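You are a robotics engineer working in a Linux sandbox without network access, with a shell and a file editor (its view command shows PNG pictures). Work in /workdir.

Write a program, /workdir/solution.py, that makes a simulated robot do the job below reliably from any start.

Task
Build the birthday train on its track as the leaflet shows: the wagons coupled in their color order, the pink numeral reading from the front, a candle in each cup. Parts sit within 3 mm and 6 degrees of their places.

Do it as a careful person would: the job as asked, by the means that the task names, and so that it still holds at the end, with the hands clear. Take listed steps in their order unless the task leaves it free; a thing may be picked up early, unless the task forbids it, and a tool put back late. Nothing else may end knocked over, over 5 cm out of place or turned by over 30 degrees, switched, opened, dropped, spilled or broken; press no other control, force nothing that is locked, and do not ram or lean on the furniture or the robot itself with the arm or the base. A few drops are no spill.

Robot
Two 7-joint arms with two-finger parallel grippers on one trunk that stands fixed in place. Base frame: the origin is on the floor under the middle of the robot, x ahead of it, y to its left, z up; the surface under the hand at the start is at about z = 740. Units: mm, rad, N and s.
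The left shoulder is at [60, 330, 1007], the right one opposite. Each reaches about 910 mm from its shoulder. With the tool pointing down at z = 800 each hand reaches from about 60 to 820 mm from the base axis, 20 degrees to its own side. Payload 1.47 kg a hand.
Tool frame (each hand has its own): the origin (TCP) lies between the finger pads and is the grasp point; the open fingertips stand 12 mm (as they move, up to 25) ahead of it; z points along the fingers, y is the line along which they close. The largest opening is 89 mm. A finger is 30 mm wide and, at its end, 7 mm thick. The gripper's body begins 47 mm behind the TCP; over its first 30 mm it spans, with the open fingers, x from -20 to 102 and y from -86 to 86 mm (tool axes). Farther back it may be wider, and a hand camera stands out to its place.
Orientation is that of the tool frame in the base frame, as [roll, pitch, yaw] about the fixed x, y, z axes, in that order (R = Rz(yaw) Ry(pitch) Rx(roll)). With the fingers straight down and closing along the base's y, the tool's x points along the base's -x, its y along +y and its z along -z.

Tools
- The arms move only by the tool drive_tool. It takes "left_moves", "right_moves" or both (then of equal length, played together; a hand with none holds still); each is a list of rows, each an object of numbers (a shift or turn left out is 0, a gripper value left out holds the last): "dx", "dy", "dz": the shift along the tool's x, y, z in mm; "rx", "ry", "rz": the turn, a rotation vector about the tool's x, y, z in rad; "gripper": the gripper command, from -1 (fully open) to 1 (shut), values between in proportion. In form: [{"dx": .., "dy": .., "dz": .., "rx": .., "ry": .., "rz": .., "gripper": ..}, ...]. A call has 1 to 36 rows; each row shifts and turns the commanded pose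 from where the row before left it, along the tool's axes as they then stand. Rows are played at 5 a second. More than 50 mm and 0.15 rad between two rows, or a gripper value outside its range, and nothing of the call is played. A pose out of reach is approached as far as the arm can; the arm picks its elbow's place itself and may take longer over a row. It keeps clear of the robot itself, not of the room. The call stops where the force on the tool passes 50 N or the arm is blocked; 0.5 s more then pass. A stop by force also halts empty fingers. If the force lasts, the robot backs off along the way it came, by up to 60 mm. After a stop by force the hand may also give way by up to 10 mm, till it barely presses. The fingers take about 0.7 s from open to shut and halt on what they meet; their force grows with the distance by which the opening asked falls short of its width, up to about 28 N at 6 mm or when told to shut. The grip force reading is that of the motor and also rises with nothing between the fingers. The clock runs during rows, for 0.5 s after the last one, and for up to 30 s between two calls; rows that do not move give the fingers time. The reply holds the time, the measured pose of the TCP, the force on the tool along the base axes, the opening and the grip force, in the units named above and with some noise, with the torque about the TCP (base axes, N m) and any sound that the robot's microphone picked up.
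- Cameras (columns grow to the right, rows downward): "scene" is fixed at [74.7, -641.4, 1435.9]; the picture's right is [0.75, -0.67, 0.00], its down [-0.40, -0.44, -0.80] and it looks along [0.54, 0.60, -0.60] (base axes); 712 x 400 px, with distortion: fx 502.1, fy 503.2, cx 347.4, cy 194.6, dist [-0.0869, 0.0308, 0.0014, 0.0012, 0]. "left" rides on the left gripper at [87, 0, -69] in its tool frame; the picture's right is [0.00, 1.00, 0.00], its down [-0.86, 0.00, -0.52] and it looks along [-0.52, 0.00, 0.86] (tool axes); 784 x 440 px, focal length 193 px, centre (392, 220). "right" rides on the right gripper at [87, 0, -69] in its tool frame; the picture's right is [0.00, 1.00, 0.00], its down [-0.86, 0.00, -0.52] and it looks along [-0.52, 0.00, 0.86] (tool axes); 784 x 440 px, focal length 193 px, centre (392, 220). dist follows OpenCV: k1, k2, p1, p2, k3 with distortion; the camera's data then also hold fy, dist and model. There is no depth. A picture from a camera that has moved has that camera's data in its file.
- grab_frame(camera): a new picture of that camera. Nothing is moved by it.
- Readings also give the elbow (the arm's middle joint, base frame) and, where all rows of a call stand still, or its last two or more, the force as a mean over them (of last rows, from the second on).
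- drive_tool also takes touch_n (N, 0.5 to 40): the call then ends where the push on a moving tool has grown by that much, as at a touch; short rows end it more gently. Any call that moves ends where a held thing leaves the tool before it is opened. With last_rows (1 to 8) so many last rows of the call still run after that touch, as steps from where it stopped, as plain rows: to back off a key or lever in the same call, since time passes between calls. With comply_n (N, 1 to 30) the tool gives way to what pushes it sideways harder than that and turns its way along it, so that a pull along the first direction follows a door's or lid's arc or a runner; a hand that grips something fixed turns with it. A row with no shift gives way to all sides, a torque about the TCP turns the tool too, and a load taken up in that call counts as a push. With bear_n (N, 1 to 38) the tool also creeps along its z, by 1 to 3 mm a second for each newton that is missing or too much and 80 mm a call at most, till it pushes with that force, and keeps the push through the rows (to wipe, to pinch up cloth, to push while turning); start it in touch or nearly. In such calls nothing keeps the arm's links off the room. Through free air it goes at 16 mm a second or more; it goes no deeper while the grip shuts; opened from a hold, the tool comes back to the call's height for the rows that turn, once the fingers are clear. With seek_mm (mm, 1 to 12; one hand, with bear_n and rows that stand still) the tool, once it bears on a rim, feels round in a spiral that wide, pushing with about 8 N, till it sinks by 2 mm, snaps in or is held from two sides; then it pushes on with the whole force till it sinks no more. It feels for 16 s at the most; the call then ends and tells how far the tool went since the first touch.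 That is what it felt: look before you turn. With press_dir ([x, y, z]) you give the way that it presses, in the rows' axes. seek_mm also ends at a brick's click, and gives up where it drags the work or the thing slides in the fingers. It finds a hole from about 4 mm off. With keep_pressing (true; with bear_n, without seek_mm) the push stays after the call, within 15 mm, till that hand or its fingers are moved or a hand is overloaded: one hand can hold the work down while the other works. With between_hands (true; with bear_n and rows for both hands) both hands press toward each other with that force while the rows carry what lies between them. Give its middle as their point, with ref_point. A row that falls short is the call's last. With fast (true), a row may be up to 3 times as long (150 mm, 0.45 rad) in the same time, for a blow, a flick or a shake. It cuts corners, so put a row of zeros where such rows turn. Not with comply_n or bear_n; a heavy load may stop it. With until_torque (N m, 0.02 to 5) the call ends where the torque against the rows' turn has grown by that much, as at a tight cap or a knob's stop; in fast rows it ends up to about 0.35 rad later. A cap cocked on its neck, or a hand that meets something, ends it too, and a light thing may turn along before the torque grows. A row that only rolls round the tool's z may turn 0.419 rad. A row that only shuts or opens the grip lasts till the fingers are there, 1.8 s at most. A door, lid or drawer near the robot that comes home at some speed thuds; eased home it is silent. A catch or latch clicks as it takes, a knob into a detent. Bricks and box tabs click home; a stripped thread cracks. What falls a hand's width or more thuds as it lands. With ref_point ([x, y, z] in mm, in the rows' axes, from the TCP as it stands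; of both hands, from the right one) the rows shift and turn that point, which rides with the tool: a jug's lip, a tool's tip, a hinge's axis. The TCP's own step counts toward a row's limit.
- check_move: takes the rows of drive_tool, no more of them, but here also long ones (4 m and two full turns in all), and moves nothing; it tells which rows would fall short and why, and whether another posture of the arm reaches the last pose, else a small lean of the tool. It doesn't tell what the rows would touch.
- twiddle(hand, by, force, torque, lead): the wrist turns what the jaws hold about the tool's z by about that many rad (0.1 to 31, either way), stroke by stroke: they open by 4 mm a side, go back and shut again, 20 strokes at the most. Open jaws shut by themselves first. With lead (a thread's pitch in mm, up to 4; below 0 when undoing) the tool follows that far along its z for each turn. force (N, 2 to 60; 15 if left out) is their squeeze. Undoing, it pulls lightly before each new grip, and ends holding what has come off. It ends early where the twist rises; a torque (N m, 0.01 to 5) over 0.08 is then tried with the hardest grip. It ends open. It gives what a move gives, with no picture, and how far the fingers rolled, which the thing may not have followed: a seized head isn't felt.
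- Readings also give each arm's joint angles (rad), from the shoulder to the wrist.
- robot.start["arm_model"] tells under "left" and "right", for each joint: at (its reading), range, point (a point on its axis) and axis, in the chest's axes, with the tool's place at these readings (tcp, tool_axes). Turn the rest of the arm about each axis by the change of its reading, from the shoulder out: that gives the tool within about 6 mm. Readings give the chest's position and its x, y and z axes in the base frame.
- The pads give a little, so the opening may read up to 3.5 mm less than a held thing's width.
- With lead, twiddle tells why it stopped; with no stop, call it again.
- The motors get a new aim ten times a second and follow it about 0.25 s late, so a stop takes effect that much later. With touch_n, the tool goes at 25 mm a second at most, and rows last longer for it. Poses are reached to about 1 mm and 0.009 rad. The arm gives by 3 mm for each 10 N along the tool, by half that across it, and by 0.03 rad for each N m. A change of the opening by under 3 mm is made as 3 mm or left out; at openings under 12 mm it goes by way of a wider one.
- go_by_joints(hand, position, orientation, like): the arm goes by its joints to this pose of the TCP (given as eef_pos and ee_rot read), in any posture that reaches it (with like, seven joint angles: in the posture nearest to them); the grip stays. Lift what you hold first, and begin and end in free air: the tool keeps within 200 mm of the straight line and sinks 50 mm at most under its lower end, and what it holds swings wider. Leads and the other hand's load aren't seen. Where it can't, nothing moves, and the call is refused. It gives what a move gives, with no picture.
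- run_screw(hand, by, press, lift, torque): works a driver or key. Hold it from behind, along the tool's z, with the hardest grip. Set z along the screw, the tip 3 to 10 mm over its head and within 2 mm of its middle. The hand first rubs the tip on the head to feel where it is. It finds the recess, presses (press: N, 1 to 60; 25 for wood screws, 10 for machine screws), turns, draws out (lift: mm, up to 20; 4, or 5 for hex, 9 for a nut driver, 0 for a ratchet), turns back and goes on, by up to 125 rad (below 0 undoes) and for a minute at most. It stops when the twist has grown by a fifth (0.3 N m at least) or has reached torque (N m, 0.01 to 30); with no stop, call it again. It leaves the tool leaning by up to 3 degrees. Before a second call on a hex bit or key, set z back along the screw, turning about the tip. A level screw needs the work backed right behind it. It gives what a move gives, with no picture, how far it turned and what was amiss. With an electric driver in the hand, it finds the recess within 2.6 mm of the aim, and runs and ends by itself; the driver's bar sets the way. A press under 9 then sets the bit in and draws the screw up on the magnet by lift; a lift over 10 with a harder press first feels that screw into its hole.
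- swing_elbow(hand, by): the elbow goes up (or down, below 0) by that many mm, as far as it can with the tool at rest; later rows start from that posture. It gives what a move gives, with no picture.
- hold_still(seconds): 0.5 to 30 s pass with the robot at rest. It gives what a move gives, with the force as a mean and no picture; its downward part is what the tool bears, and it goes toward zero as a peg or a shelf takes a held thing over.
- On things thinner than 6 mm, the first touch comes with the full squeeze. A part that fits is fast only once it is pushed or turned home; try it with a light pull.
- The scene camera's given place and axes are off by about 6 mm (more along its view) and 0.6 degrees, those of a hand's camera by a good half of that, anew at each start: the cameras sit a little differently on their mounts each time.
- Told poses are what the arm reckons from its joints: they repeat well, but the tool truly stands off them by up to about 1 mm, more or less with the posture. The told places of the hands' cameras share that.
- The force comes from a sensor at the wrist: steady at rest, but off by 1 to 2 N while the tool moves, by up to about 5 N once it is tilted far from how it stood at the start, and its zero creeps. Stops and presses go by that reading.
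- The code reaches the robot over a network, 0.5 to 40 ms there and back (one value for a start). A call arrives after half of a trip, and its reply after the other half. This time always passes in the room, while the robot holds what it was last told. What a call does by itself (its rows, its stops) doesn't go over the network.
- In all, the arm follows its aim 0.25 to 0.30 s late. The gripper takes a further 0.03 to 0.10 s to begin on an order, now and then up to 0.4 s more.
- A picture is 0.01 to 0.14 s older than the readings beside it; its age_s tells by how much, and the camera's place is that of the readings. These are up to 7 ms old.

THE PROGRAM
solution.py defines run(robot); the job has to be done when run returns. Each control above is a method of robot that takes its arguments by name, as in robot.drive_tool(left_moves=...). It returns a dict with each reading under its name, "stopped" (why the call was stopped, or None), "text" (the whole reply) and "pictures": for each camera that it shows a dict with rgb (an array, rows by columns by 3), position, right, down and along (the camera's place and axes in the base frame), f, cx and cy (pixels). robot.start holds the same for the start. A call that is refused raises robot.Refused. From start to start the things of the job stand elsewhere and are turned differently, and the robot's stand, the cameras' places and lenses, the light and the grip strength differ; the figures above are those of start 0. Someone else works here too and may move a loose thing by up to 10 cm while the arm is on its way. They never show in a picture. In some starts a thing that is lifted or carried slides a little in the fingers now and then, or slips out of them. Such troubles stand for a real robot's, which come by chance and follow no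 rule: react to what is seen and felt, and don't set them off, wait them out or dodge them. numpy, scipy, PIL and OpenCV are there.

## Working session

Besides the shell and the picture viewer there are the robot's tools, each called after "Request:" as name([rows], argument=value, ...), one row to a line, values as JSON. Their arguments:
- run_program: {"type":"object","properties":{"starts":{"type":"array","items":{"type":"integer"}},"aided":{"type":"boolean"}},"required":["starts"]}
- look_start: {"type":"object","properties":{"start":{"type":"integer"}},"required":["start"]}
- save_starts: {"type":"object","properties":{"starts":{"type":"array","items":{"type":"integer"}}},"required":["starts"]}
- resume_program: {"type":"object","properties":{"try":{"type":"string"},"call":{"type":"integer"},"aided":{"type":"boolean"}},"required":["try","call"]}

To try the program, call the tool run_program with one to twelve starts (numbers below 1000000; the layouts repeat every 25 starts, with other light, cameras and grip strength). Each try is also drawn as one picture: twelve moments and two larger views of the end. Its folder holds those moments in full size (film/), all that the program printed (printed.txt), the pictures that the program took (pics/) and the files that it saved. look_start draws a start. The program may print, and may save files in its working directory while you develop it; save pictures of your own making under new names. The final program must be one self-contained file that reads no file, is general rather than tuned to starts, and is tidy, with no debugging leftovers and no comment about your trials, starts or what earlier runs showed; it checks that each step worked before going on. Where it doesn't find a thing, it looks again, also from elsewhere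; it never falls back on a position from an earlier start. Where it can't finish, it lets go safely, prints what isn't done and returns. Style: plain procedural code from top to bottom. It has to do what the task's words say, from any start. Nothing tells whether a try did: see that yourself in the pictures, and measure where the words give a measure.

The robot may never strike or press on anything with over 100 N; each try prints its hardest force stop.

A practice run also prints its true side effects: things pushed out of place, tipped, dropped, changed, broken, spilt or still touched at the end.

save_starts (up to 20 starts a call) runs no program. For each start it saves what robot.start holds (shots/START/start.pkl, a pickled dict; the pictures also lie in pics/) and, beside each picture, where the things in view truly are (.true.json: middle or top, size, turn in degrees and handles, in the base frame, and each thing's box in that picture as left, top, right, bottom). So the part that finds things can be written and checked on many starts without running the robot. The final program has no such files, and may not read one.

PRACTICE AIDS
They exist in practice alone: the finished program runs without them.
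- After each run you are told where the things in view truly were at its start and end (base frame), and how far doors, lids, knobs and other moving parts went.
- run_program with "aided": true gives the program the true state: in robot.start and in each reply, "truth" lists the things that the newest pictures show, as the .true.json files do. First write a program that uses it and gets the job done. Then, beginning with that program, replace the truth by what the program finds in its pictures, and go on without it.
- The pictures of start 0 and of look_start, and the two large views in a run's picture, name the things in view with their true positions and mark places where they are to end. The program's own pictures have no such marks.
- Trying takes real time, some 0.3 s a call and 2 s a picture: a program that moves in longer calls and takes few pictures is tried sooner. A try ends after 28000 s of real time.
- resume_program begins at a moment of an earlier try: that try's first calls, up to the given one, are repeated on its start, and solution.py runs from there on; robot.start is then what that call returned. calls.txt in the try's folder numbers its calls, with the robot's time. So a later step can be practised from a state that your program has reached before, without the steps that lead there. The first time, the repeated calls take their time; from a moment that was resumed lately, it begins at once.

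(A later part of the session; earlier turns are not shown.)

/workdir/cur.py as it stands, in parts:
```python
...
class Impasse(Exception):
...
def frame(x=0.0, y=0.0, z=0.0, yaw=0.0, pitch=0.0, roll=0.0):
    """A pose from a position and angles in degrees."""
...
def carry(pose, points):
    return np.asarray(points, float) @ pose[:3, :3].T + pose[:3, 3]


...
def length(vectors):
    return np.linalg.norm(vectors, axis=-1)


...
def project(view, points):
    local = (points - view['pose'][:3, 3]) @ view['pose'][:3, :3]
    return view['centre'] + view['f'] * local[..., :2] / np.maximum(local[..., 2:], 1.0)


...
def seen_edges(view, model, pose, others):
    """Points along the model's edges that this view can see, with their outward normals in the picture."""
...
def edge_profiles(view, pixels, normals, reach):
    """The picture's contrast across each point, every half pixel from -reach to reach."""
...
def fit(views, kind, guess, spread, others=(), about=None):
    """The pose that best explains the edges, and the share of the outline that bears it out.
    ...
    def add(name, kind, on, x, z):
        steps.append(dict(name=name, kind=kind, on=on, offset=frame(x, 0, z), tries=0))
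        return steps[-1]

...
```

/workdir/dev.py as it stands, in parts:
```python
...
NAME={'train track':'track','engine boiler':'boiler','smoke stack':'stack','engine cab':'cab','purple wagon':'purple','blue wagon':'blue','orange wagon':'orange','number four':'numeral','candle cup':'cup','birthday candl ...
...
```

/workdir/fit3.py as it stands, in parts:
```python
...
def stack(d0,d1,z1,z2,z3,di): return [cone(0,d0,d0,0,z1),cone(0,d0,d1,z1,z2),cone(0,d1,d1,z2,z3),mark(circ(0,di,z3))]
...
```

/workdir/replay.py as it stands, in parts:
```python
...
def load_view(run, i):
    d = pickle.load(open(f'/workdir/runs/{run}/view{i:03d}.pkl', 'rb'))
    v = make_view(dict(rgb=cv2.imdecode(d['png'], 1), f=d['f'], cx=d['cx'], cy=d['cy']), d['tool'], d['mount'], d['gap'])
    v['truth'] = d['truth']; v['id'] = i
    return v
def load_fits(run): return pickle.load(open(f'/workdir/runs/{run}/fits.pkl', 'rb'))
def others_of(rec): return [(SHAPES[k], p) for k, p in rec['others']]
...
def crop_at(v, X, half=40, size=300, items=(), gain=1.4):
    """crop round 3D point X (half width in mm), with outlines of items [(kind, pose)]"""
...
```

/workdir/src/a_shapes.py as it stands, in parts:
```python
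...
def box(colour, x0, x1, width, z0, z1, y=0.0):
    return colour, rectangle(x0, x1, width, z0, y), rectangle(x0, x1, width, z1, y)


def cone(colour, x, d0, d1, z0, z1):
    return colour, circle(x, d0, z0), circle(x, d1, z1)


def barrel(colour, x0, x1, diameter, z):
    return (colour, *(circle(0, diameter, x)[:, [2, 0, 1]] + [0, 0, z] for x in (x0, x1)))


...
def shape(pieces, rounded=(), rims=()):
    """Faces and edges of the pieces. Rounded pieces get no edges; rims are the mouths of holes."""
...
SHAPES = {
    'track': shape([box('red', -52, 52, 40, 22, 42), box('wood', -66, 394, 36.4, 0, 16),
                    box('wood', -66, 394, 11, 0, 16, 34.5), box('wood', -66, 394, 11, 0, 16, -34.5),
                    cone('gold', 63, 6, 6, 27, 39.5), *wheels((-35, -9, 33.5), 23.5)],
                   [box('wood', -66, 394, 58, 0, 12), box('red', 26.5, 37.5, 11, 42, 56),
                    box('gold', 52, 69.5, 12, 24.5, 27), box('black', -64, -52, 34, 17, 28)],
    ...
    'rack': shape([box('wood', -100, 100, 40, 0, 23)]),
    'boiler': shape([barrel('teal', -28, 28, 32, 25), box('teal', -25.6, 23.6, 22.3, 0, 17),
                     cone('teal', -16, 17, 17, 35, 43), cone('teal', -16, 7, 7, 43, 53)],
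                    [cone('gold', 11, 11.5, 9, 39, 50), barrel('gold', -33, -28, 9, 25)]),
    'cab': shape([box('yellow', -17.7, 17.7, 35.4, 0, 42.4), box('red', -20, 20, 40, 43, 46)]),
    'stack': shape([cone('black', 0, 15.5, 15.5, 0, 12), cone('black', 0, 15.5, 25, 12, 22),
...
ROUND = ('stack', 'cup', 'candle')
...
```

```bash
cd /workdir && cat src/j_task* trace_tail.py stats.py replay.py
```

```text
# ---------------------------------------------------------------- the leaflet's steps

def leaflet():
    """Each step: the part, its place, and the earlier step whose part takes it (None for the chassis)."""
    steps = []

    def add(name, kind, on, x, z):
        steps.append(dict(name=name, kind=kind, on=on, offset=frame(x, 0, z), tries=0))
        return steps[-1]

    boiler = add('boiler', 'boiler', None, -19.6, 33.7)
    add('cab', 'cab', None, 32, 42)
    add('smoke stack', 'stack', boiler, -16, 43)
    wagons = [add(f'{kind} wagon', kind, None, 114 + 102 * i, 12) for i, kind in enumerate(WAGONS)]
    add('numeral', 'numeral', wagons[0], 0, 22)
    cups = [add(f'cup {i + 1}', 'cup', wagon_step, x, 22)
            for i, (wagon_step, x) in enumerate(itertools.product(wagons[1:], (-22, 22)))]
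    for i, cup in enumerate(cups):
        add(f'candle {i + 1}', 'candle', cup, 0, 5)
    return steps


def part_of(world, step):
    """The thing that this step has put in place, if any."""
    return next((thing for thing in world['things'] if thing['step'] is step), None)


def base_of(world, step):
    return things_of(world, 'track')[0] if step['on'] is None else part_of(world, step['on'])


def support_of(world, step):
    """The thing whose hole, peg or pin takes this step's part."""
    if step['kind'] in WAGONS[1:]:
        return things_of(world, WAGONS[WAGONS.index(step['kind']) - 1])[0]
    return base_of(world, step)


def place_of(world, step):
    base = base_of(world, step)['pose']
    place = frame(*carry(base, step['offset'][:3, 3]), np.degrees(np.arctan2(base[1, 0], base[0, 0])))
    if step['kind'] in WAGONS[1:]:
        miss = (carry(support_of(world, step)['pose'], (51, 0, 0)) - carry(place, (-51, 0, 0))) * [1, 1, 0]
        place = shifted(place, 0.6 * miss)
    return place


def is_at(kind, pose, place):
    distance, angle = apart(kind, pose, place)
    return distance < 2.8 and angle < 5.5


def sits_right(world, thing, views):
    """Whether the views show the part in its place."""
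    kind, step = thing['kind'], thing['step']
    relocate(world, thing, nearest_alike(kind, place_of(world, step), thing['pose']))
    return refresh(world, thing, views, (1.5, 1.5, 0.7, 2, 2, 2)) and is_at(kind, thing['pose'], place_of(world, step))


def check_train(world, steps):
    """Looks along the whole train, and reopens the steps whose parts aren't in their places."""
    track = things_of(world, 'track')[0]
    for x, stretch in ((50, ('boiler', 'cab', 'stack', 'purple', 'numeral')), (267, ('blue', 'orange', 'cup', 'candle'))):
        views = look_around(world, carry(track['pose'], (x, 0, 40)))
        if not refresh(world, track, views):
            take_stock(world, SURVEYS[0])
            views = look_around(world, carry(track['pose'], (x, 0, 40)))
        for step in steps:
            thing = part_of(world, step)
            if thing and step['kind'] in stretch and not sits_right(world, thing, views):
                print(f"{step['name']}: it may have left its place")
                doubt(world, thing)
    world['train_in_doubt'] = False


def choose_part(world, step):
    """A part for the step: a missing one first, then one from the table, then one from the rack; the nearest."""
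    def order(thing):
        place = thing['lead'] if thing['pose'] is None else thing['pose'][:3, 3]
        return (thing['pose'] is not None and thing['lead'] is None, thing['parent'] is not None,
                0 if place is None else length(place - place_of(world, step)[:3, 3]))

    return min((thing for thing in things_of(world, step['kind']) if thing['step'] is None), key=order)


def work_on(world, step):
    """One leg of a step: takes the part to its place, or to where it can be gripped better."""
    thing = choose_part(world, step)
    if thing['pose'] is None or thing['lead'] is not None:
        return find_again(world, thing)
    if is_at(step['kind'], thing['pose'], place_of(world, step)):
        return thing.update(step=step, parent=base_of(world, step))
    plan = checked_plan(world, thing, place_of(world, step))
    pick_up(world, thing, plan)
    if not plan['final']:
        return set_down(world, plan['target'])
    seat(world, step, plan['target'])
    let_go(world)
    thing.update(step=step, parent=base_of(world, step))
    world['banned'] = []
    if not sits_right(world, thing, [look(world, plan['hand'])]):
        lose(world, thing, 'it may not sit right')


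def recover(world):
    """Gets both hands empty and up after a setback."""
    for _ in range(3):
        if world['held']:
            attempt(put_away, world)
    if world['held']:
        attempt(put_down_here, world)
    for hand in HANDS:
        if world['aim'][hand][2, 3] < TABLE + 150:
            attempt(move, world, hand, raised(world['aim'][hand], HOVER), 12)


def open_steps(world, steps):
    return [step for step in steps if not part_of(world, step)]


def build(world, steps):
    """Works on the first open step until none is left."""
    while open_steps(world, steps):
        step = open_steps(world, steps)[0]
        step['tries'] += 1
        if step['tries'] > 20:
            raise Impasse(f"too many setbacks with the {step['name']}")
        try:
            if world['train_in_doubt']:
                check_train(world, steps)
            else:
                work_on(world, step)
        except Setback as setback:
            print(f"{step['name']}: {setback}")
            recover(world)


def new_world(robot):
    chest = np.array(robot.start['chest position'])
    world = dict(robot=robot, state=robot.start, held=None, banned=[], train_in_doubt=False,
                 things=[new_thing(kind) for kind in ['track', 'rack', *LOOSE] + ['candle'] * 4],
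                 shoulder={hand: chest + robot.start['arm_model'][hand]['point'][1] for hand in HANDS},
                 mount=dict.fromkeys(HANDS, CAMERA_MOUNT), mount_quality=dict.fromkeys(HANDS, 0.0),
                 bare=np.zeros(MAP_SIZE, np.uint8), surroundings=np.zeros(MAP_SIZE, np.uint8))
    world['aim'] = {hand: tool_pose(world, hand) for hand in HANDS}
    return world


def begin(world):
    """Brings the arms into a known posture and finds the things."""
    for hand in [hand for hand in HANDS if not settle_posture(world, hand)]:
        park(world, hand)
    for stations in SURVEYS:
        if any(thing['pose'] is None for thing in world['things']):
            take_stock(world, stations)
    if things_of(world, 'track')[0]['pose'] is None:
        raise Impasse('the track is nowhere to be seen')


def run(robot):
    world, steps = new_world(robot), leaflet()
    try:
        begin(world)
        build(world, steps)
        for _ in range(2):
            check_train(world, steps)
            if not open_steps(world, steps):
                break
            build(world, steps)
    except (Impasse, Setback, robot.Refused) as trouble:
        print('Giving up:', trouble)
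        recover(world)
    park(world, 'left')
    attempt(travel, world, 'right', hand_pose(330, -100, TABLE + 320, 0))
    undone = [step['name'] for step in open_steps(world, steps)]
    print('Not done: ' + ', '.join(undone) if undone else 'The train is built.')


# ================= development tracing (not part of the final program) =================
import pickle as _pickle, time as _time, traceback as _tb
_LOG = open('trace.txt', 'w'); _W = {}; _VIEWS = []; _FITS = []; _TRUTH = {}
_NAME = {'train track': 'track', 'engine boiler': 'boiler', 'smoke stack': 'stack', 'engine cab': 'cab', 'purple wagon': 'purple',
         'blue wagon': 'blue', 'orange wagon': 'orange', 'number four': 'numeral', 'candle cup': 'cup', 'birthday candle': 'candle'}
def _T(*a):
    print('%7.1f' % _W.get('clock', 0), *a, file=_LOG, flush=True)
def _P(p):
    if p is None: return 'None'
    e = Rotation.from_matrix(p[:3, :3]).as_euler('xyz', degrees=True)
    return '(%.1f %.1f %.1f | y%.1f p%.1f r%.1f)' % (*p[:3, 3], e[2], e[1], e[0])
def _true(kind, pose):
    c = [t for t in _W.get('truth', []) if _NAME.get(t['name']) == kind]
    if not c or pose is None: return ''
    m = carry(pose, {'track': (165, 0, 0), 'boiler': (-2.5, 0, 26.5)}.get(kind, SHAPES[kind]['middle']))
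    t = min(c, key=lambda t: length(np.array(t['centre']) - m))
    d = m - t['centre']
    return ' TRUE err(%.1f %.1f %.1f) yaw %s' % (*d, t.get('yaw'))
class _Robot:
    def __init__(s, r): s.r = r; s.start = r.start; s.Refused = r.Refused; s.n = 0; _W['truth'] = r.start.get('truth', [])
    def __getattr__(s, name):
        def call(**k):
            s.n += 1
            try: r = getattr(s.r, name)(**k)
            except s.r.Refused as e:
                _T('   #%d %s REFUSED %s' % (s.n, name, e)); raise
            _W['clock'] = r.get('clock', _W.get('clock', 0))
            if r.get('truth'): _W['truth'] = r['truth']
            if name == 'drive_tool':
                h = 'left' if 'left_moves' in k else 'right'; rows = k[h + '_moves']
                _T('   #%d %s %d rows %s -> %s gap %.1f F %s %s' % (s.n, h, len(rows), {a: b for a, b in k.items() if 'moves' not in a} or rows[-1].get('gripper', ''),
                   np.round(r[h + '_eef_pos'], 1), r[h + '_finger_gap'], np.round(r[h + '_force'], 1), r['stopped'] or ''),
                   *[l for l in r['text'].split('\n') if 'sound' in l.lower() or 'heard' in l.lower()])
            elif name == 'check_move': _T('   #%d check: %s' % (s.n, r['text'][:150].replace('\n', ' ')))
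            elif name == 'go_by_joints': _T('   #%d joints %s %s' % (s.n, k['hand'], np.round(r[k['hand'] + '_joint angles'], 2)), r['stopped'] or '')
            else: _T('   #%d %s' % (s.n, name), k)
            return r
        return call
def _wrap(name, after=None, before=None):
    f = globals()[name]
    def g(*a, **k):
        if before: _T(name, before(*a, **k))
        t = _time.process_time()
        r = f(*a, **k)
        if after: _T(' ', name, after(r, *a, **k), '[%.1fs]' % (_time.process_time() - t))
        return r
    globals()[name] = g
def _mv(r, picture, tool, mount, gap):
    r['id'] = len(_VIEWS); _VIEWS.append(1)
    ok, png = cv2.imencode('.png', np.asarray(picture['rgb']))
    _pickle.dump(dict(png=png, f=picture['f'], cx=picture['cx'], cy=picture['cy'], tool=tool, mount=mount, gap=gap, truth=_W.get('truth')), open('view%03d.pkl' % r['id'], 'wb'))
    return 'v%d %s' % (r['id'], _P(tool))
_wrap('make_view', _mv)
def _names(others):
    kinds = {id(m): k for k, m in SHAPES.items()}
    return [(kinds[id(m)], p) for m, p in others]
_fit = fit; _depth = [0]
def fit(views, kind, guess, spread, others=(), about=None):
    r = _fit(views, kind, guess, spread, others, about)
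    if not _depth[0]:
        _FITS.append(dict(views=[v['id'] for v in views], kind=kind, guess=guess, spread=spread, others=_names(others), about=about, result=r))
        d = r[0][:3, 3] - guess[:3, 3]
        _T('    fit%d %s v%s q%.2f %s moved(%.1f %.1f %.1f) %.1fdeg%s' % (len(_FITS) - 1, kind, [v['id'] for v in views], r[1], _P(r[0]), *d, np.degrees(length(turn_between(guess, r[0]))), _true(kind, r[0])))
    return r
_search = search
def search(views, kind, others, allowed, *a, **k):
    _depth[0] += 1; t = _time.process_time()
    r = _search(views, kind, others, allowed, *a, **k)
    _depth[0] -= 1
    _FITS.append(dict(views=[v['id'] for v in views], kind=kind, others=_names(others), result=r))
    _T('    search%d %s v%s [%.1fs]' % (len(_FITS) - 1, kind, [v['id'] for v in views], _time.process_time() - t))
    for s, p in r[:6]: _T('        %.2f %s%s' % (s, _P(p), _true(kind, p)))
    return r
_wrap('calibrate', lambda r, p: 'q%.2f %s' % (r[1], _P(r[0])))
_wrap('plan_transfer', lambda r, w, t, g: '%s %s final=%s w%s take%s give%s' % (t['kind'], r['hand'], r['final'], r['width'], _P(t['pose'] @ r['approach']), _P(r['target'] @ r['grasp'])))
_wrap('work_on', before=lambda w, s: '========== ' + s['name'])
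for _n in ('pick_up', 'set_down', 'put_away', 'seat', 'let_go', 'take_stock', 'look_around', 'find_again', 'recover'):
    _wrap(_n, before=lambda *a, **k: '')
_wrap('lower', lambda r, w, h, *a, **k: '%s %s' % (r, a))
_wrap('height_left', lambda r, *a: '%.1f' % r)
_wrap('sits_right', lambda r, w, t, *a: '%s %s' % (r, np.round(apart(t['kind'], t['pose'], place_of(w, t['step'])), 1)))
_init = Setback.__init__
def _si(s, *a):
    _T('!!!!! SETBACK', *a); Exception.__init__(s, *a)
Setback.__init__ = _si
_run = run
def run(robot):
    t = _time.time()
    try: _run(_Robot(robot))
    except Exception:
        _T(_tb.format_exc()); print(_tb.format_exc()[-1200:])
    _pickle.dump(_FITS, open('fits.pkl', 'wb'))
    print('clock %.0f real %.0f' % (_W.get('clock', 0), _time.time() - t))
import sys, glob, re, collections, numpy as np
runs = sorted(glob.glob(f'/workdir/runs/{sys.argv[1]}_start*'), key=lambda r: int(r.split('start')[-1]))
taps = collections.defaultdict(list); Q = collections.defaultdict(list)
for r in runs:
    txt = open(r + '/trace.txt').read(); line = []
    for blk in txt.split('work_on ========== ')[1:]:
        name = blk.split('\n')[0]; kind = name.replace('smoke ', '').split()[0]
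        m = re.search(r'plan_transfer \w+ (\w+) final=(\w+) w([\d.]+) take\(.*?p(\S+) r(\S+)\) give\(.*?p(\S+) r(\S+)\)', blk)
        n = 0
        if ' seat' in blk:
            s = blk.split(' seat')[1]; n = len(re.findall(r"\{'touch_n': 3\}", s))
            if 'sits_right True' in s: taps[kind].append(n)
        tag = name.replace('smoke ', '').replace(' wagon', '').replace('andle ', 'n').replace('up ', 'p')[:4]
        if m: tag += m[1][0].upper() + ('' if m[2] == 'True' else '*') + (f'/{abs(float(m[4])):.0f}' if abs(float(m[4])) > 3 else '')
        sb = re.findall(r'SETBACK (.*)', blk)
        line.append(f"{tag}{n or ''}" + (f"[{sb[0][:22]}]" if sb else ''))
    for k, q in re.findall(r'fit\d+ (\w+) v\[.*?\] q([\d.]+)', txt): Q[k].append(float(q))
    print(r.split('start')[-1] + ':', ' '.join(line))
print({k: (round(np.mean(v), 1), max(v)) for k, v in taps.items()})
if len(sys.argv) > 2:
    for k, v in Q.items(): print(k, len(v), np.round(np.percentile(v, [0, 2, 10, 50, 90]), 2))
"""Offline access to a traced run."""
import pickle, glob
from dev import *
def load_view(run, i):
    d = pickle.load(open(f'/workdir/runs/{run}/view{i:03d}.pkl', 'rb'))
    v = make_view(dict(rgb=cv2.imdecode(d['png'], 1), f=d['f'], cx=d['cx'], cy=d['cy']), d['tool'], d['mount'], d['gap'])
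    v['truth'] = d['truth']; v['id'] = i
    return v
def load_fits(run): return pickle.load(open(f'/workdir/runs/{run}/fits.pkl', 'rb'))
def others_of(rec): return [(SHAPES[k], p) for k, p in rec['others']]
def P(p):
    e = Rotation.from_matrix(p[:3, :3]).as_euler('xyz', degrees=True)
    return '(%.1f %.1f %.1f | y%.1f p%.1f r%.1f)' % (*p[:3, 3], e[2], e[1], e[0])
def crop_at(v, X, half=40, size=300, items=(), gain=1.4):
    """crop round 3D point X (half width in mm), with outlines of items [(kind, pose)]"""
    c = project(v, np.array(X, float)); depth = (np.array(X) - v['pose'][:3, 3]) @ v['pose'][:3, 2]
    s = size / (2 * half * v['f'] / depth)
    M = np.array([[s, 0, size / 2 - s * c[0]], [0, s, size / 2 - s * c[1]]])
    im = cv2.warpAffine(np.clip(v['rgb'][:, :, ::-1] * gain, 0, 255).astype(np.uint8), M, (size, size), flags=cv2.INTER_CUBIC)
    for (k, p), col in zip(items, [(0, 255, 0), (0, 0, 255), (255, 255, 0)] * 9):
        pts = seen_edges(v, SHAPES[k], p, [])[0]
        for q in project(v, pts) @ M[:, :2].T + M[:, 2]: cv2.circle(im, tuple(np.rint(q).astype(int)), 0, col, 2)
    return im
```

```bash
cd /workdir && ls runs | tail -30 && cat dev.py && grep -n "boiler" runs/017_start1/trace.txt | head -30
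```

```text
012_start15
012_start16
012_start19
012_start2
012_start22
012_start23
012_start5
012_start8
012_start9
013_start0
014_start0
015_start0
015_start1
015_start2
015_start3
015_start5
015_start6
015_start8
015_start9
016_start0
017_start1
017_start10
017_start12
017_start13
017_start14
017_start17
017_start19
017_start23
017_start24
017_start3
import sys, pickle, glob, time, importlib.util, os
def build(out='/workdir/cur.py'):
    open(out,'w').write(''.join(open(f).read() for f in sorted(glob.glob('/workdir/src/*.py'))))
build()
from cur import *
import cur
from vt import tile
def tool_of(p):
    st=p['state']; h=p['hand']; r,pi,y=np.degrees(st[h+'_ee_rot']); return frame(*st[h+'_eef_pos'],y,pi,r)
NAME={'train track':'track','engine boiler':'boiler','smoke stack':'stack','engine cab':'cab','purple wagon':'purple','blue wagon':'blue','orange wagon':'orange','number four':'numeral','candle cup':'cup','birthday candle':'candle'}
def truth_poses(T):
    out=[]
    for t in T:
        k=NAME.get(t['name'])
        if k is None: continue
        dx={'track':-165,'purple':1.2,'blue':1.2,'orange':1.2,'boiler':2.5}.get(k,0)
        out.append((k,frame(*t['centre'][:2],746 if k=='candle' else 740,t['yaw'])@frame(dx)))
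    c=np.array([P[:3,3] for k,P in out if k=='candle']); d=c[-1]-c[0]
    if len(c)==4: out.append(('rack',frame(*c.mean(0)[:2],740,np.degrees(np.arctan2(d[1],d[0])))))
    return out
STARTS=(0,2,5,8,9,11,13,15,16,19,22,23)
XS=pickle.load(open('/workdir/grip_cam.pkl','rb'))[1]
def mount_of(s,h):
    x=XS[s,h]; M=CAMERA_MOUNT.copy(); M[:3,3]+=x[:3]; M[:3,:3]=M[:3,:3]@Rotation.from_rotvec(x[3:]/100).as_matrix(); return M
def survey_of(s):
    D=pickle.load(open(f'/workdir/runs/012_start{s}/log.pkl','rb'))
    return [make_view(p,tool_of(p),mount_of(s,p['hand']),88.8) for p in D['survey']],truth_poses(D['truth']),D
def img(v): return np.clip(v['rgb'][:,:,::-1],0,255).astype(np.uint8)
45:   39.8     search5 boiler v[0, 1, 2, 3, 4, 5, 6, 7] [1.1s]
67:   39.8 work_on ========== boiler
82:   77.4     search12 boiler v[8, 9, 10] [1.3s]
84:   77.4     search13 boiler v[8, 9, 10] [16.9s]
87:   77.4 work_on ========== boiler
88:   77.4   plan_transfer boiler left final=True w32 take(637.4 504.0 780.6 | y-90.7 p-0.0 r180.0) give(520.2 158.7 814.4 | y84.9 p0.0 r180.0) [0.1s]
95:   99.5     fit15 boiler v[11] q0.73 (637.5 504.3 738.7 | y88.9 p0.0 r0.0) moved(0.1 0.2 -0.6) 0.5deg TRUE err(0.5 0.8 -1.8) yaw 90.0
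96:   99.5     fit16 boiler v[11] q0.72 (637.5 504.7 738.3 | y88.8 p0.0 r0.0) moved(0.0 0.4 -0.4) 0.0deg TRUE err(0.5 1.2 -2.2) yaw 90.0
97:   99.5     fit17 boiler v[11] q0.66 (637.4 504.1 738.4 | y-91.2 p-0.0 r-0.0) moved(-0.1 -0.2 -0.4) 0.1deg TRUE err(0.4 5.6 -2.1) yaw 90.0
103:  102.9     fit18 boiler v[12] q0.67 (637.3 504.8 738.7 | y89.8 p0.0 r0.0) moved(-0.2 0.5 -0.0) 0.9deg TRUE err(0.3 1.3 -1.8) yaw 90.0
104:  102.9     fit19 boiler v[11, 12] q0.70 (637.3 504.6 738.6 | y89.8 p0.0 r0.0) moved(0.0 -0.2 -0.1) 0.0deg TRUE err(0.3 1.1 -1.9) yaw 90.0
111:  111.4     fit21 boiler v[13] q0.78 (520.0 158.5 796.7 | y-95.4 p0.5 r-0.1) moved(0.0 0.2 0.5) 0.6deg TRUE err(0.2 -1.2 -0.8) yaw -95.0
112:  111.4     fit22 boiler v[13] q0.77 (520.0 159.0 797.2 | y-95.4 p0.5 r-0.1) moved(0.1 0.6 1.0) 0.6deg TRUE err(0.3 -0.8 -0.3) yaw -95.0
117:  112.5     fit24 boiler v[14] q0.73 (519.4 158.7 787.1 | y-95.1 p0.1 r0.1) moved(0.0 0.1 0.1) 0.2deg TRUE err(-0.4 -0.8 -1.4) yaw -95.0
118:  112.5     fit25 boiler v[14] q0.76 (519.5 159.1 787.5 | y-95.0 p-0.0 r0.1) moved(0.1 0.4 0.5) 0.2deg TRUE err(-0.3 -0.4 -1.0) yaw -95.0
130:  118.6     fit27 boiler v[15] q0.81 (520.6 159.3 774.3 | y-94.8 p0.6 r0.2) moved(0.2 1.0 1.2) 0.6deg TRUE err(0.7 0.5 -0.2) yaw -95.0
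197:  153.7     fit43 boiler v[23] q0.63 (520.6 158.2 774.4 | y-95.1 p0.6 r0.2) moved(-0.0 -0.9 -0.1) 0.3deg TRUE err(0.7 -0.6 -0.1) yaw -95.0
204:  154.8     fit47 boiler v[24] q0.73 (520.4 157.6 774.1 | y-94.7 p0.6 r0.2) moved(-0.1 -1.2 -0.1) 0.3deg TRUE err(0.5 -1.2 -0.4) yaw -95.0
221:  162.3     fit51 boiler v[25] q0.72 (520.3 157.3 774.0 | y-95.1 p0.6 r0.2) moved(-0.4 0.0 0.0) 0.4deg TRUE err(0.4 -0.4 -0.5) yaw -95.0
858:  513.3     fit248 boiler v[86, 87, 88] q0.74 (520.1 157.5 772.9 | y-95.3 p-0.4 r-0.1) moved(-0.3 -0.9 -0.4) 0.6deg TRUE err(0.4 0.2 -1.6) yaw -95.0
864:  513.3     fit252 boiler v[86, 87, 88] q0.73 (520.1 157.5 772.9 | y-95.3 p-0.4 r-0.1) moved(0.0 0.0 -0.1) 0.0deg TRUE err(0.4 0.1 -1.6) yaw -95.0
```

```bash
cd /workdir && export OMP_NUM_THREADS=1 && cat > /tmp/b1.py <<'E'
import sys; sys.path.insert(0,'/workdir')
from replay import *
ims=[]
for run,vs in (('017_start1',[8,9,10,11,12]),):
    F=load_fits(run); pose=F[19]['result'][0]
    for i in vs:
        v=load_view(run,i)
        t=[t for t in v['truth'] if t['name']=='engine boiler'][0]
        if i==vs[0]: print(t)
        tp=frame(*t['centre'][:2],740,t['yaw'])@frame(2.5)
        ims.append(crop_at(v,carry(tp,(0,0,25)),45,450,[]))
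        if i in(11,): ims.append(crop_at(v,carry(tp,(0,0,25)),45,450,[('boiler',tp)]))
cv2.imwrite('/workdir/view/b1.png',np.vstack([np.hstack(ims[:3]),np.hstack(ims[3:6])]))
E
python3 /tmp/b1.py
```

```text
{'name': 'engine boiler', 'centre': [637.0, 501.0, 767.0], 'size': [62.0, 32.0, 54.0], 'yaw': 90.0, 'tilt': 0, 'foot_top_z': [740.0, 793.0]}
```

View /workdir/view/b1.png

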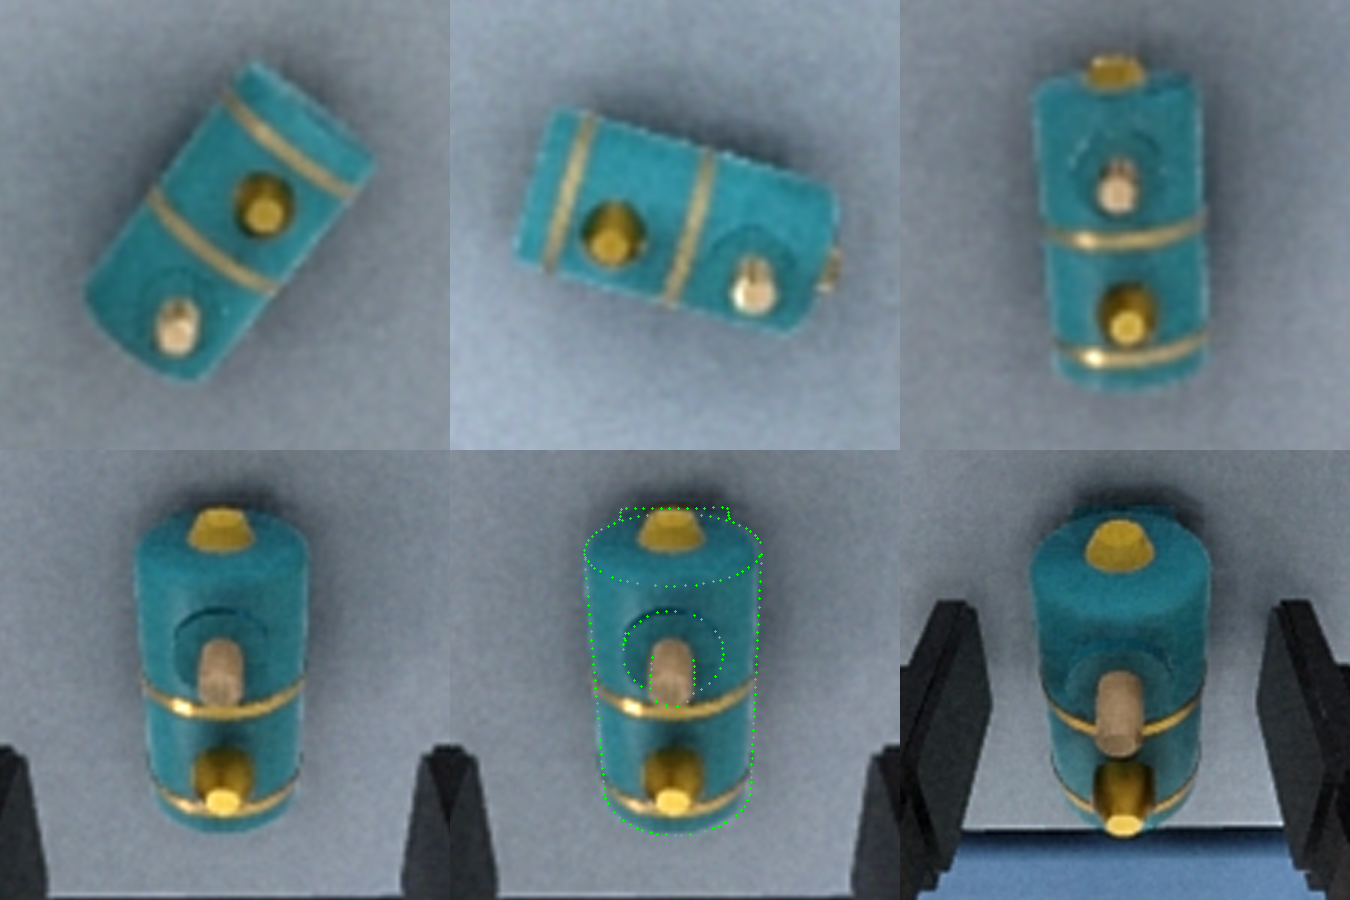

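```bash
cd /workdir && export OMP_NUM_THREADS=1 && cat > /tmp/b2.py <<'E'
import sys; sys.path.insert(0,'/workdir')
from replay import *
xs=np.arange(-36,36,0.25); prof=[]; W=[]
for s in (1,3,10,12,13,14,17,19,23,24):
    run=f'017_start{s}'; F=load_fits(run); seen=set()
    for rec in F:
        if rec['kind']!='boiler' or 'guess' not in rec: continue
        for i in rec['views']:
            if i in seen: continue
            seen.add(i); v=load_view(run,i)
            t=[t for t in v['truth'] or [] if t['name']=='engine boiler']
            if not t or t[0]['tilt']>1 or t[0]['foot_top_z'][0]>741: continue
            t=t[0]; tp=frame(*t['centre'][:2],740,t['yaw'])@frame(2.5)
            if length(tp[:3,3]-rec['result'][0][:3,3])>5: continue
            for a in (-40,40):
                pts=carry(tp,np.stack([xs,0*xs+16*np.sin(np.radians(a)),0*xs+25+16*np.cos(np.radians(a))],1))
                px=project(v,pts)
                c=cv2.remap(v['rgb'],px[None].astype(np.float32),None,cv2.INTER_CUBIC)[0]
                prof.append(c[:,0]/c[:,2].clip(1))
print(len(prof)); m=np.median(prof,0)
print(' '.join(f'{x:.1f}:{y:.2f}' for x,y in zip(xs[::2],m[::2])))
E
python3 /tmp/b2.py
```

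```text
40
-36.0:0.83 -35.5:0.83 -35.0:0.83 -34.5:0.83 -34.0:0.83 -33.5:0.83 -33.0:0.83 -32.5:0.83 -32.0:0.83 -31.5:0.83 -31.0:0.83 -30.5:0.82 -30.0:0.82 -29.5:0.81 -29.0:0.79 -28.5:0.76 -28.0:0.71 -27.5:0.66 -27.0:0.56 -26.5:0.51 -26.0:0.50 -25.5:0.45 -25.0:0.41 -24.5:0.38 -24.0:0.36 -23.5:0.35 -23.0:0.36 -22.5:0.35 -22.0:0.35 -21.5:0.35 -21.0:0.35 -20.5:0.35 -20.0:0.34 -19.5:0.35 -19.0:0.35 -18.5:0.35 -18.0:0.35 -17.5:0.35 -17.0:0.34 -16.5:0.34 -16.0:0.34 -15.5:0.35 -15.0:0.35 -14.5:0.34 -14.0:0.34 -13.5:0.35 -13.0:0.34 -12.5:0.34 -12.0:0.34 -11.5:0.33 -11.0:0.33 -10.5:0.34 -10.0:0.34 -9.5:0.35 -9.0:0.35 -8.5:0.34 -8.0:0.34 -7.5:0.35 -7.0:0.35 -6.5:0.36 -6.0:0.40 -5.5:0.43 -5.0:0.52 -4.5:0.67 -4.0:0.94 -3.5:1.17 -3.0:1.39 -2.5:1.42 -2.0:1.38 -1.5:1.25 -1.0:1.14 -0.5:0.86 0.0:0.62 0.5:0.47 1.0:0.39 1.5:0.36 2.0:0.34 2.5:0.34 3.0:0.34 3.5:0.33 4.0:0.33 4.5:0.33 5.0:0.33 5.5:0.34 6.0:0.34 6.5:0.33 7.0:0.33 7.5:0.33 8.0:0.33 8.5:0.34 9.0:0.33 9.5:0.32 10.0:0.32 10.5:0.32 11.0:0.33 11.5:0.32 12.0:0.32 12.5:0.33 13.0:0.32 13.5:0.32 14.0:0.32 14.5:0.32 15.0:0.32 15.5:0.32 16.0:0.32 16.5:0.33 17.0:0.32 17.5:0.32 18.0:0.34 18.5:0.37 19.0:0.45 19.5:0.54 20.0:0.66 20.5:0.90 21.0:1.13 21.5:1.21 22.0:1.21 22.5:1.06 23.0:0.82 23.5:0.65 24.0:0.57 24.5:0.44 25.0:0.39 25.5:0.35 26.0:0.35 26.5:0.35 27.0:0.34 27.5:0.33 28.0:0.33 28.5:0.32 29.0:0.31 29.5:0.31 30.0:0.30 30.5:0.29 31.0:0.28 31.5:0.29 32.0:0.30 32.5:0.30 33.0:0.30 33.5:0.28 34.0:0.29 34.5:0.30 35.0:0.32 35.5:0.33
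```

```bash
cd /workdir && export OMP_NUM_THREADS=1 && cat > t_refit.py <<'E'
"""Refit recorded fits of a kind with the present model; error against truth in the part's axes."""
import sys, functools
from replay import *
kind=sys.argv[1]; runs=sys.argv[2] if len(sys.argv)>2 else '017'
lv=functools.lru_cache(maxsize=12)(load_view)
rows={}
for run in sorted(os.path.basename(r) for r in glob.glob(f'/workdir/runs/{runs}_start*')):
    F=load_fits(run)
    for n,rec in enumerate(F):
        if rec['kind']!=kind or 'guess' not in rec: continue
        vs=[lv(run,i) for i in rec['views']]
        ts=[t for t in vs[-1]['truth'] or [] if NAME.get(t['name'])==kind]
        if not ts: continue
        off={'track':(165,0,0),'boiler':(-2.5,0,26.5)}.get(kind,SHAPES[kind]['middle'])
        t=min(ts,key=lambda t:length(carry(rec['guess'],off)-t['centre']))
        if length(carry(rec['guess'],off)-t['centre'])>4: continue
        p,q=fit(vs,kind,rec['guess'],rec['spread'],others_of(rec),rec['about'])
        cat='held' if rec['about'] is not None else 'table' if p[2,3]<750 else 'placed'
        e=(carry(p,off)-t['centre']); e0=carry(rec['result'][0],off)-t['centre']
        R=p[:3,:3] if kind not in ROUND else frame(yaw=np.degrees(np.arctan2(*(-vs[-1]['tool'][1::-1,0]))))[:3,:3]
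        rows.setdefault(cat,[]).append([*(e@R),q,*(e0@R),rec['result'][1]])
for c,r in rows.items():
    r=np.array(r); print(c,len(r),'new mean',r[:,:4].mean(0).round(2),'sd',r[:,:4].std(0).round(2),'| old',r[:,4:].mean(0).round(2),r[:,4:].std(0).round(2))
E
python3 - <<'E'
import re
p='/workdir/src/a_shapes.py'; s=open(p).read()
s=s.replace("""    'boiler': shape([barrel('teal', -28, 28, 32, 25), box('teal', -25.6, 23.6, 22.3, 0, 17),
                     cone('teal', -16, 17, 17, 35, 43), cone('teal', -16, 7, 7, 43, 53)],
                    [cone('gold', 11, 11.5, 9, 39, 50), barrel('gold', -33, -28, 9, 25)]),""",
"""    'boiler': shape([barrel('teal', -28, 28, 32, 25), box('teal', -25.6, 23.6, 22.3, 0, 17),
                     barrel('gold', -3.6, -0.6, 32.6, 25), barrel('gold', 20.4, 23.4, 32.6, 25),
                     cone('teal', -16, 17, 17, 35, 43), cone('wood', -16, 7, 7, 43, 52.5)],
                    [cone('gold', 11, 11.5, 9, 39, 50), barrel('gold', -33, -28, 9, 25)]),""")
open(p,'w').write(s)
E
time python3 t_refit.py boiler
```

```text
table 40 new mean [ 0.03  0.01 -1.43  0.66] sd [0.74 0.37 0.34 0.06] | old [ 0.27  0.01 -1.54  0.75] [0.79 0.38 0.41 0.06]
held 44 new mean [ 0.14 -0.07 -1.    0.7 ] sd [0.76 0.55 0.42 0.04] | old [ 0.1  -0.02 -0.97  0.74] [0.74 0.57 0.52 0.05]
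placed 69 new mean [-0.39 -0.03 -1.18  0.59] sd [0.48 0.5  0.77 0.08] | old [ 0.22  0.01 -1.34  0.71] [0.7  0.49 0.84 0.1 ]
real	0m12.419s
user	0m12.034s
sys	0m0.371s
```

```bash
cd /workdir && cat tune.py | head -70
```

```text
import sys
from replay import *
def track(p):
    return shape([box('red', p['b0'], p['b1'], p['bw'], p['bz0'], p['bz1']), box('wood', p['t0'], p['t1'], p['mw'], 0, p['mh']),
                  box('wood', p['t0'], p['t1'], p['rw'], 0, p['rh'], 40 - p['rw'] / 2), box('wood', p['t0'], p['t1'], p['rw'], 0, p['rh'], -40 + p['rw'] / 2),
                  cone('gold', p['pin'], 6, 6, 27, p['pinz']), *wheels((p['w0'], p['w1'], p['w2']), p['wz'])],
                 [box('wood', p['t0'], p['t1'], 58, 0, 12), box('red', 26.5, 37.5, 11, 42, 56), box('gold', 52, 69.5, 12, 24.5, 27), box('black', -64, -52, 34, 17, 28)],
                 [rectangle(p['s0'], p['s1'], p['sw'], p['bz1'])])
def boiler(p):
    return shape([barrel('teal', p['x0'], p['x1'], p['d'], p['z']), box('teal', p['b0'], p['b1'], p['bw'], 0, 17),
                  cone('teal', p['px'], p['cd'], p['cd'], 35, p['cz']), cone('teal', p['px'], p['pd'], p['pd'], p['cz'], p['pz'])],
                 [cone('gold', 11, 11.5, 9, 39, 50), barrel('gold', -33, -28, 9, 25)])
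def cup(p):
    return shape([cone('gold', 0, p['d1'], p['d1'], p['z1'], p['z2']), cone('gold', 0, p['d0'], p['d0'], 0, p['z1'])], rims=[circle(0, p['hd'], p['z2'])])
def wag(p, colour='blue'):
    holes = [circle(-p['hx'], p['hd'], 30), circle(p['hx'], p['hd'], 30)]
    return shape([box(colour, -40, 40, 40, p['z0'], 30), cone('gold', p['rx'], p['rd'], p['rd'], p['rz0'], p['rz1']),
                  cone('gold', p['px'], p['pd'], p['pd'], 14.6, p['pz']), *wheels((-p['wx'], p['wx']), 12)], [box('gold', 40, 57.5, 12, 12, 14.6)], [*holes, circle(p['rx'], p['rh'], p['rz1'])])
SET = dict(track=(track, dict(b0=-52, b1=52, bw=40, bz0=22, bz1=42, t0=-66, t1=394, mw=36.4, mh=16, rw=11, rh=16, pin=63, pinz=39.5, w0=-36, w1=-8, w2=34, wz=24, s0=-45.6, s1=5.4, sw=23.1)),
           boiler=(boiler, dict(x0=-28, x1=28, d=32, z=25, b0=-26, b1=24, bw=22, px=-16, cd=17, cz=43, pd=7, pz=53)),
           cup=(cup, dict(d1=22, z1=10.8, z2=20, d0=17.4, hd=15)),
           blue=(wag, dict(z0=10.5, rx=-51, rd=17.5, rz0=18, rz1=21.6, px=51, pd=6, pz=27.2, wx=24, hx=22, hd=19, rh=8)))
kind = sys.argv[1]; make, p = SET[kind]
cases = []
for run in sorted(glob.glob('/workdir/runs/015_*')):
    run = run.split('/')[-1]; F = [f for f in load_fits(run) if f['kind'] == kind and 'guess' in f and len(f['views']) == 1 and f['result'][1] > 0.5]
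    seen = set(); F = [f for f in F if f['views'][0] not in seen and not seen.add(f['views'][0])]
    pick = F[:4] + F[4::5] if kind == 'track' else F[::max(1, len(F) // 6)]
    for f in pick:
        v = load_view(run, f['views'][0]); v['colours'] = {k: m for k, m in v['colours'].items()}; v['rgb'] = v['rgb']
        cases.append([v, f['result'][0], others_of(f)])
print(len(cases), 'cases', flush=True)
def score(model):
    tot = 0
    for v, pose, others in cases:
        pts, nrm, col, border = seen_edges(v, model, pose, others)
        if len(pts) < 8: continue
        c, _ = edge_profiles(v, project(v, pts), nrm, 1.0)
        w = np.where(col == 'wood', 1, 1)
        tot += (np.sqrt(np.minimum(c[:, 2], 60)) * w).mean()
    return tot / len(cases)
for rnd, step in enumerate((0.6, 0.5, 0.3, 0.2)):
    SHAPES[kind] = make(p); q = []
    for c in cases:
        c[1], qq = fit([c[0]], kind, c[1], (1, 1, 0.7, 0.05, 0.05, 0.4), c[2]); q.append(qq)
    base = score(SHAPES[kind]); print('round', rnd, 'q %.3f score %.3f' % (np.mean(q), base), {k: round(float(x), 1) for k, x in p.items()}, flush=True)
    for k in p:
        for sgn in (1, -1):
            moved = False
            for _ in range(4):
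                s = score(make({**p, k: p[k] + sgn * step}))
                if s > base + 1e-4: p[k] += sgn * step; base = s; moved = True
                else: break
            if moved: break
print({k: round(float(x), 1) for k, x in p.items()})
```

```bash
cd /workdir && export OMP_NUM_THREADS=1 && cat > /tmp/b3.py <<'E'
import sys; sys.path.insert(0,'/workdir')
from replay import *
def make(p):
    return shape([barrel('teal', p['x0'], p['x1'], p['d'], p['z']), box('teal', -25.6, 23.6, 22.3, 0, 17),
                  barrel('gold', p['a0'], p['a1'], p['d']+p['bd'], p['z']), barrel('gold', p['c0'], p['c1'], p['d']+p['bd'], p['z']),
                  cone('teal', p['px'], p['cd'], p['cd'], 35, p['cz']), cone('gold', p['px'], p['pd'], p['pd'], p['cz'], p['pz'])],
                 [cone('gold', 11, 11.5, 9, 39, 50), barrel('gold', -33, -28, 9, 25)])
p=dict(x0=-28,x1=28,d=32,z=24.5,a0=-3.6,a1=-.6,c0=20.4,c1=23.4,bd=.6,px=-16,cd=17,cz=43,pd=7,pz=52.5)
cases=[]
for run in sorted(glob.glob('/workdir/runs/01[57]_*')):
    run=run.split('/')[-1]; seen=set()
    for f in load_fits(run):
        if f['kind']=='boiler' and 'guess' in f and f['about'] is None and f['result'][1]>.5:
            pose=f['result'][0].copy()
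            if pose[2,2]<0.999: continue
            if pose[2,3]<745: pose[2,3]=740
            elif abs(pose[2,3]-773.7)<3 and len(f['views'])==3: pose[2,3]=773.7
            else: continue
            for i in f['views']:
                if i not in seen: seen.add(i); cases.append([load_view(run,i),pose,others_of(f)])
print(len(cases))
def score(model):
    tot=0
    for v,pose,others in cases:
        pts,nrm,col,border=seen_edges(v,model,pose,[])
        if len(pts)<8: continue
        c,_=edge_profiles(v,project(v,pts),nrm,1.0)
        tot+=np.sqrt(np.minimum(c[:,2],60)).mean()
    return tot/len(cases)
for rnd,step in enumerate((0.5,0.4,0.3,0.2)):
    SHAPES['boiler']=make(p); q=[]
    for c in cases:
        c[1],qq=fit([c[0]],'boiler',c[1],(1,1,0.01,0.05,0.05,0.6),c[2]); q.append(qq)
    base=score(SHAPES['boiler']); print(rnd,'q %.3f score %.3f'%(np.mean(q),base),{k:round(float(x),1) for k,x in p.items()},flush=True)
    for k in p:
        for sgn in (1,-1):
            moved=False
            for _ in range(4):
                s=score(make({**p,k:p[k]+sgn*step}))
                if s>base+1e-4: p[k]+=sgn*step; base=s; moved=True
                else: break
            if moved: break
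print({k:round(float(x),1) for k,x in p.items()})
E
time python3 /tmp/b3.py
```

```text
72
0 q 0.603 score 4.368 {'x0': -28.0, 'x1': 28.0, 'd': 32.0, 'z': 24.5, 'a0': -3.6, 'a1': -0.6, 'c0': 20.4, 'c1': 23.4, 'bd': 0.6, 'px': -16.0, 'cd': 17.0, 'cz': 43.0, 'pd': 7.0, 'pz': 52.5}
1 q 0.620 score 4.448 {'x0': -27.5, 'x1': 28.0, 'd': 32.0, 'z': 24.5, 'a0': -3.6, 'a1': -1.1, 'c0': 20.4, 'c1': 22.9, 'bd': 0.6, 'px': -15.0, 'cd': 17.0, 'cz': 43.0, 'pd': 7.0, 'pz': 52.5}
2 q 0.620 score 4.456 {'x0': -27.5, 'x1': 28.0, 'd': 32.0, 'z': 24.5, 'a0': -3.6, 'a1': -1.1, 'c0': 20.4, 'c1': 22.9, 'bd': 0.6, 'px': -15.4, 'cd': 17.0, 'cz': 42.6, 'pd': 7.4, 'pz': 52.5}
3 q 0.620 score 4.455 {'x0': -27.5, 'x1': 28.0, 'd': 32.0, 'z': 24.5, 'a0': -3.6, 'a1': -1.1, 'c0': 20.4, 'c1': 22.9, 'bd': 0.6, 'px': -15.4, 'cd': 17.0, 'cz': 42.6, 'pd': 7.4, 'pz': 52.5}
{'x0': -27.5, 'x1': 28.2, 'd': 32.0, 'z': 24.5, 'a0': -3.6, 'a1': -1.3, 'c0': 20.4, 'c1': 22.9, 'bd': 0.6, 'px': -15.4, 'cd': 17.0, 'cz': 42.6, 'pd': 7.2, 'pz': 52.5}
real	0m23.216s
user	0m22.413s
sys	0m0.900s
```

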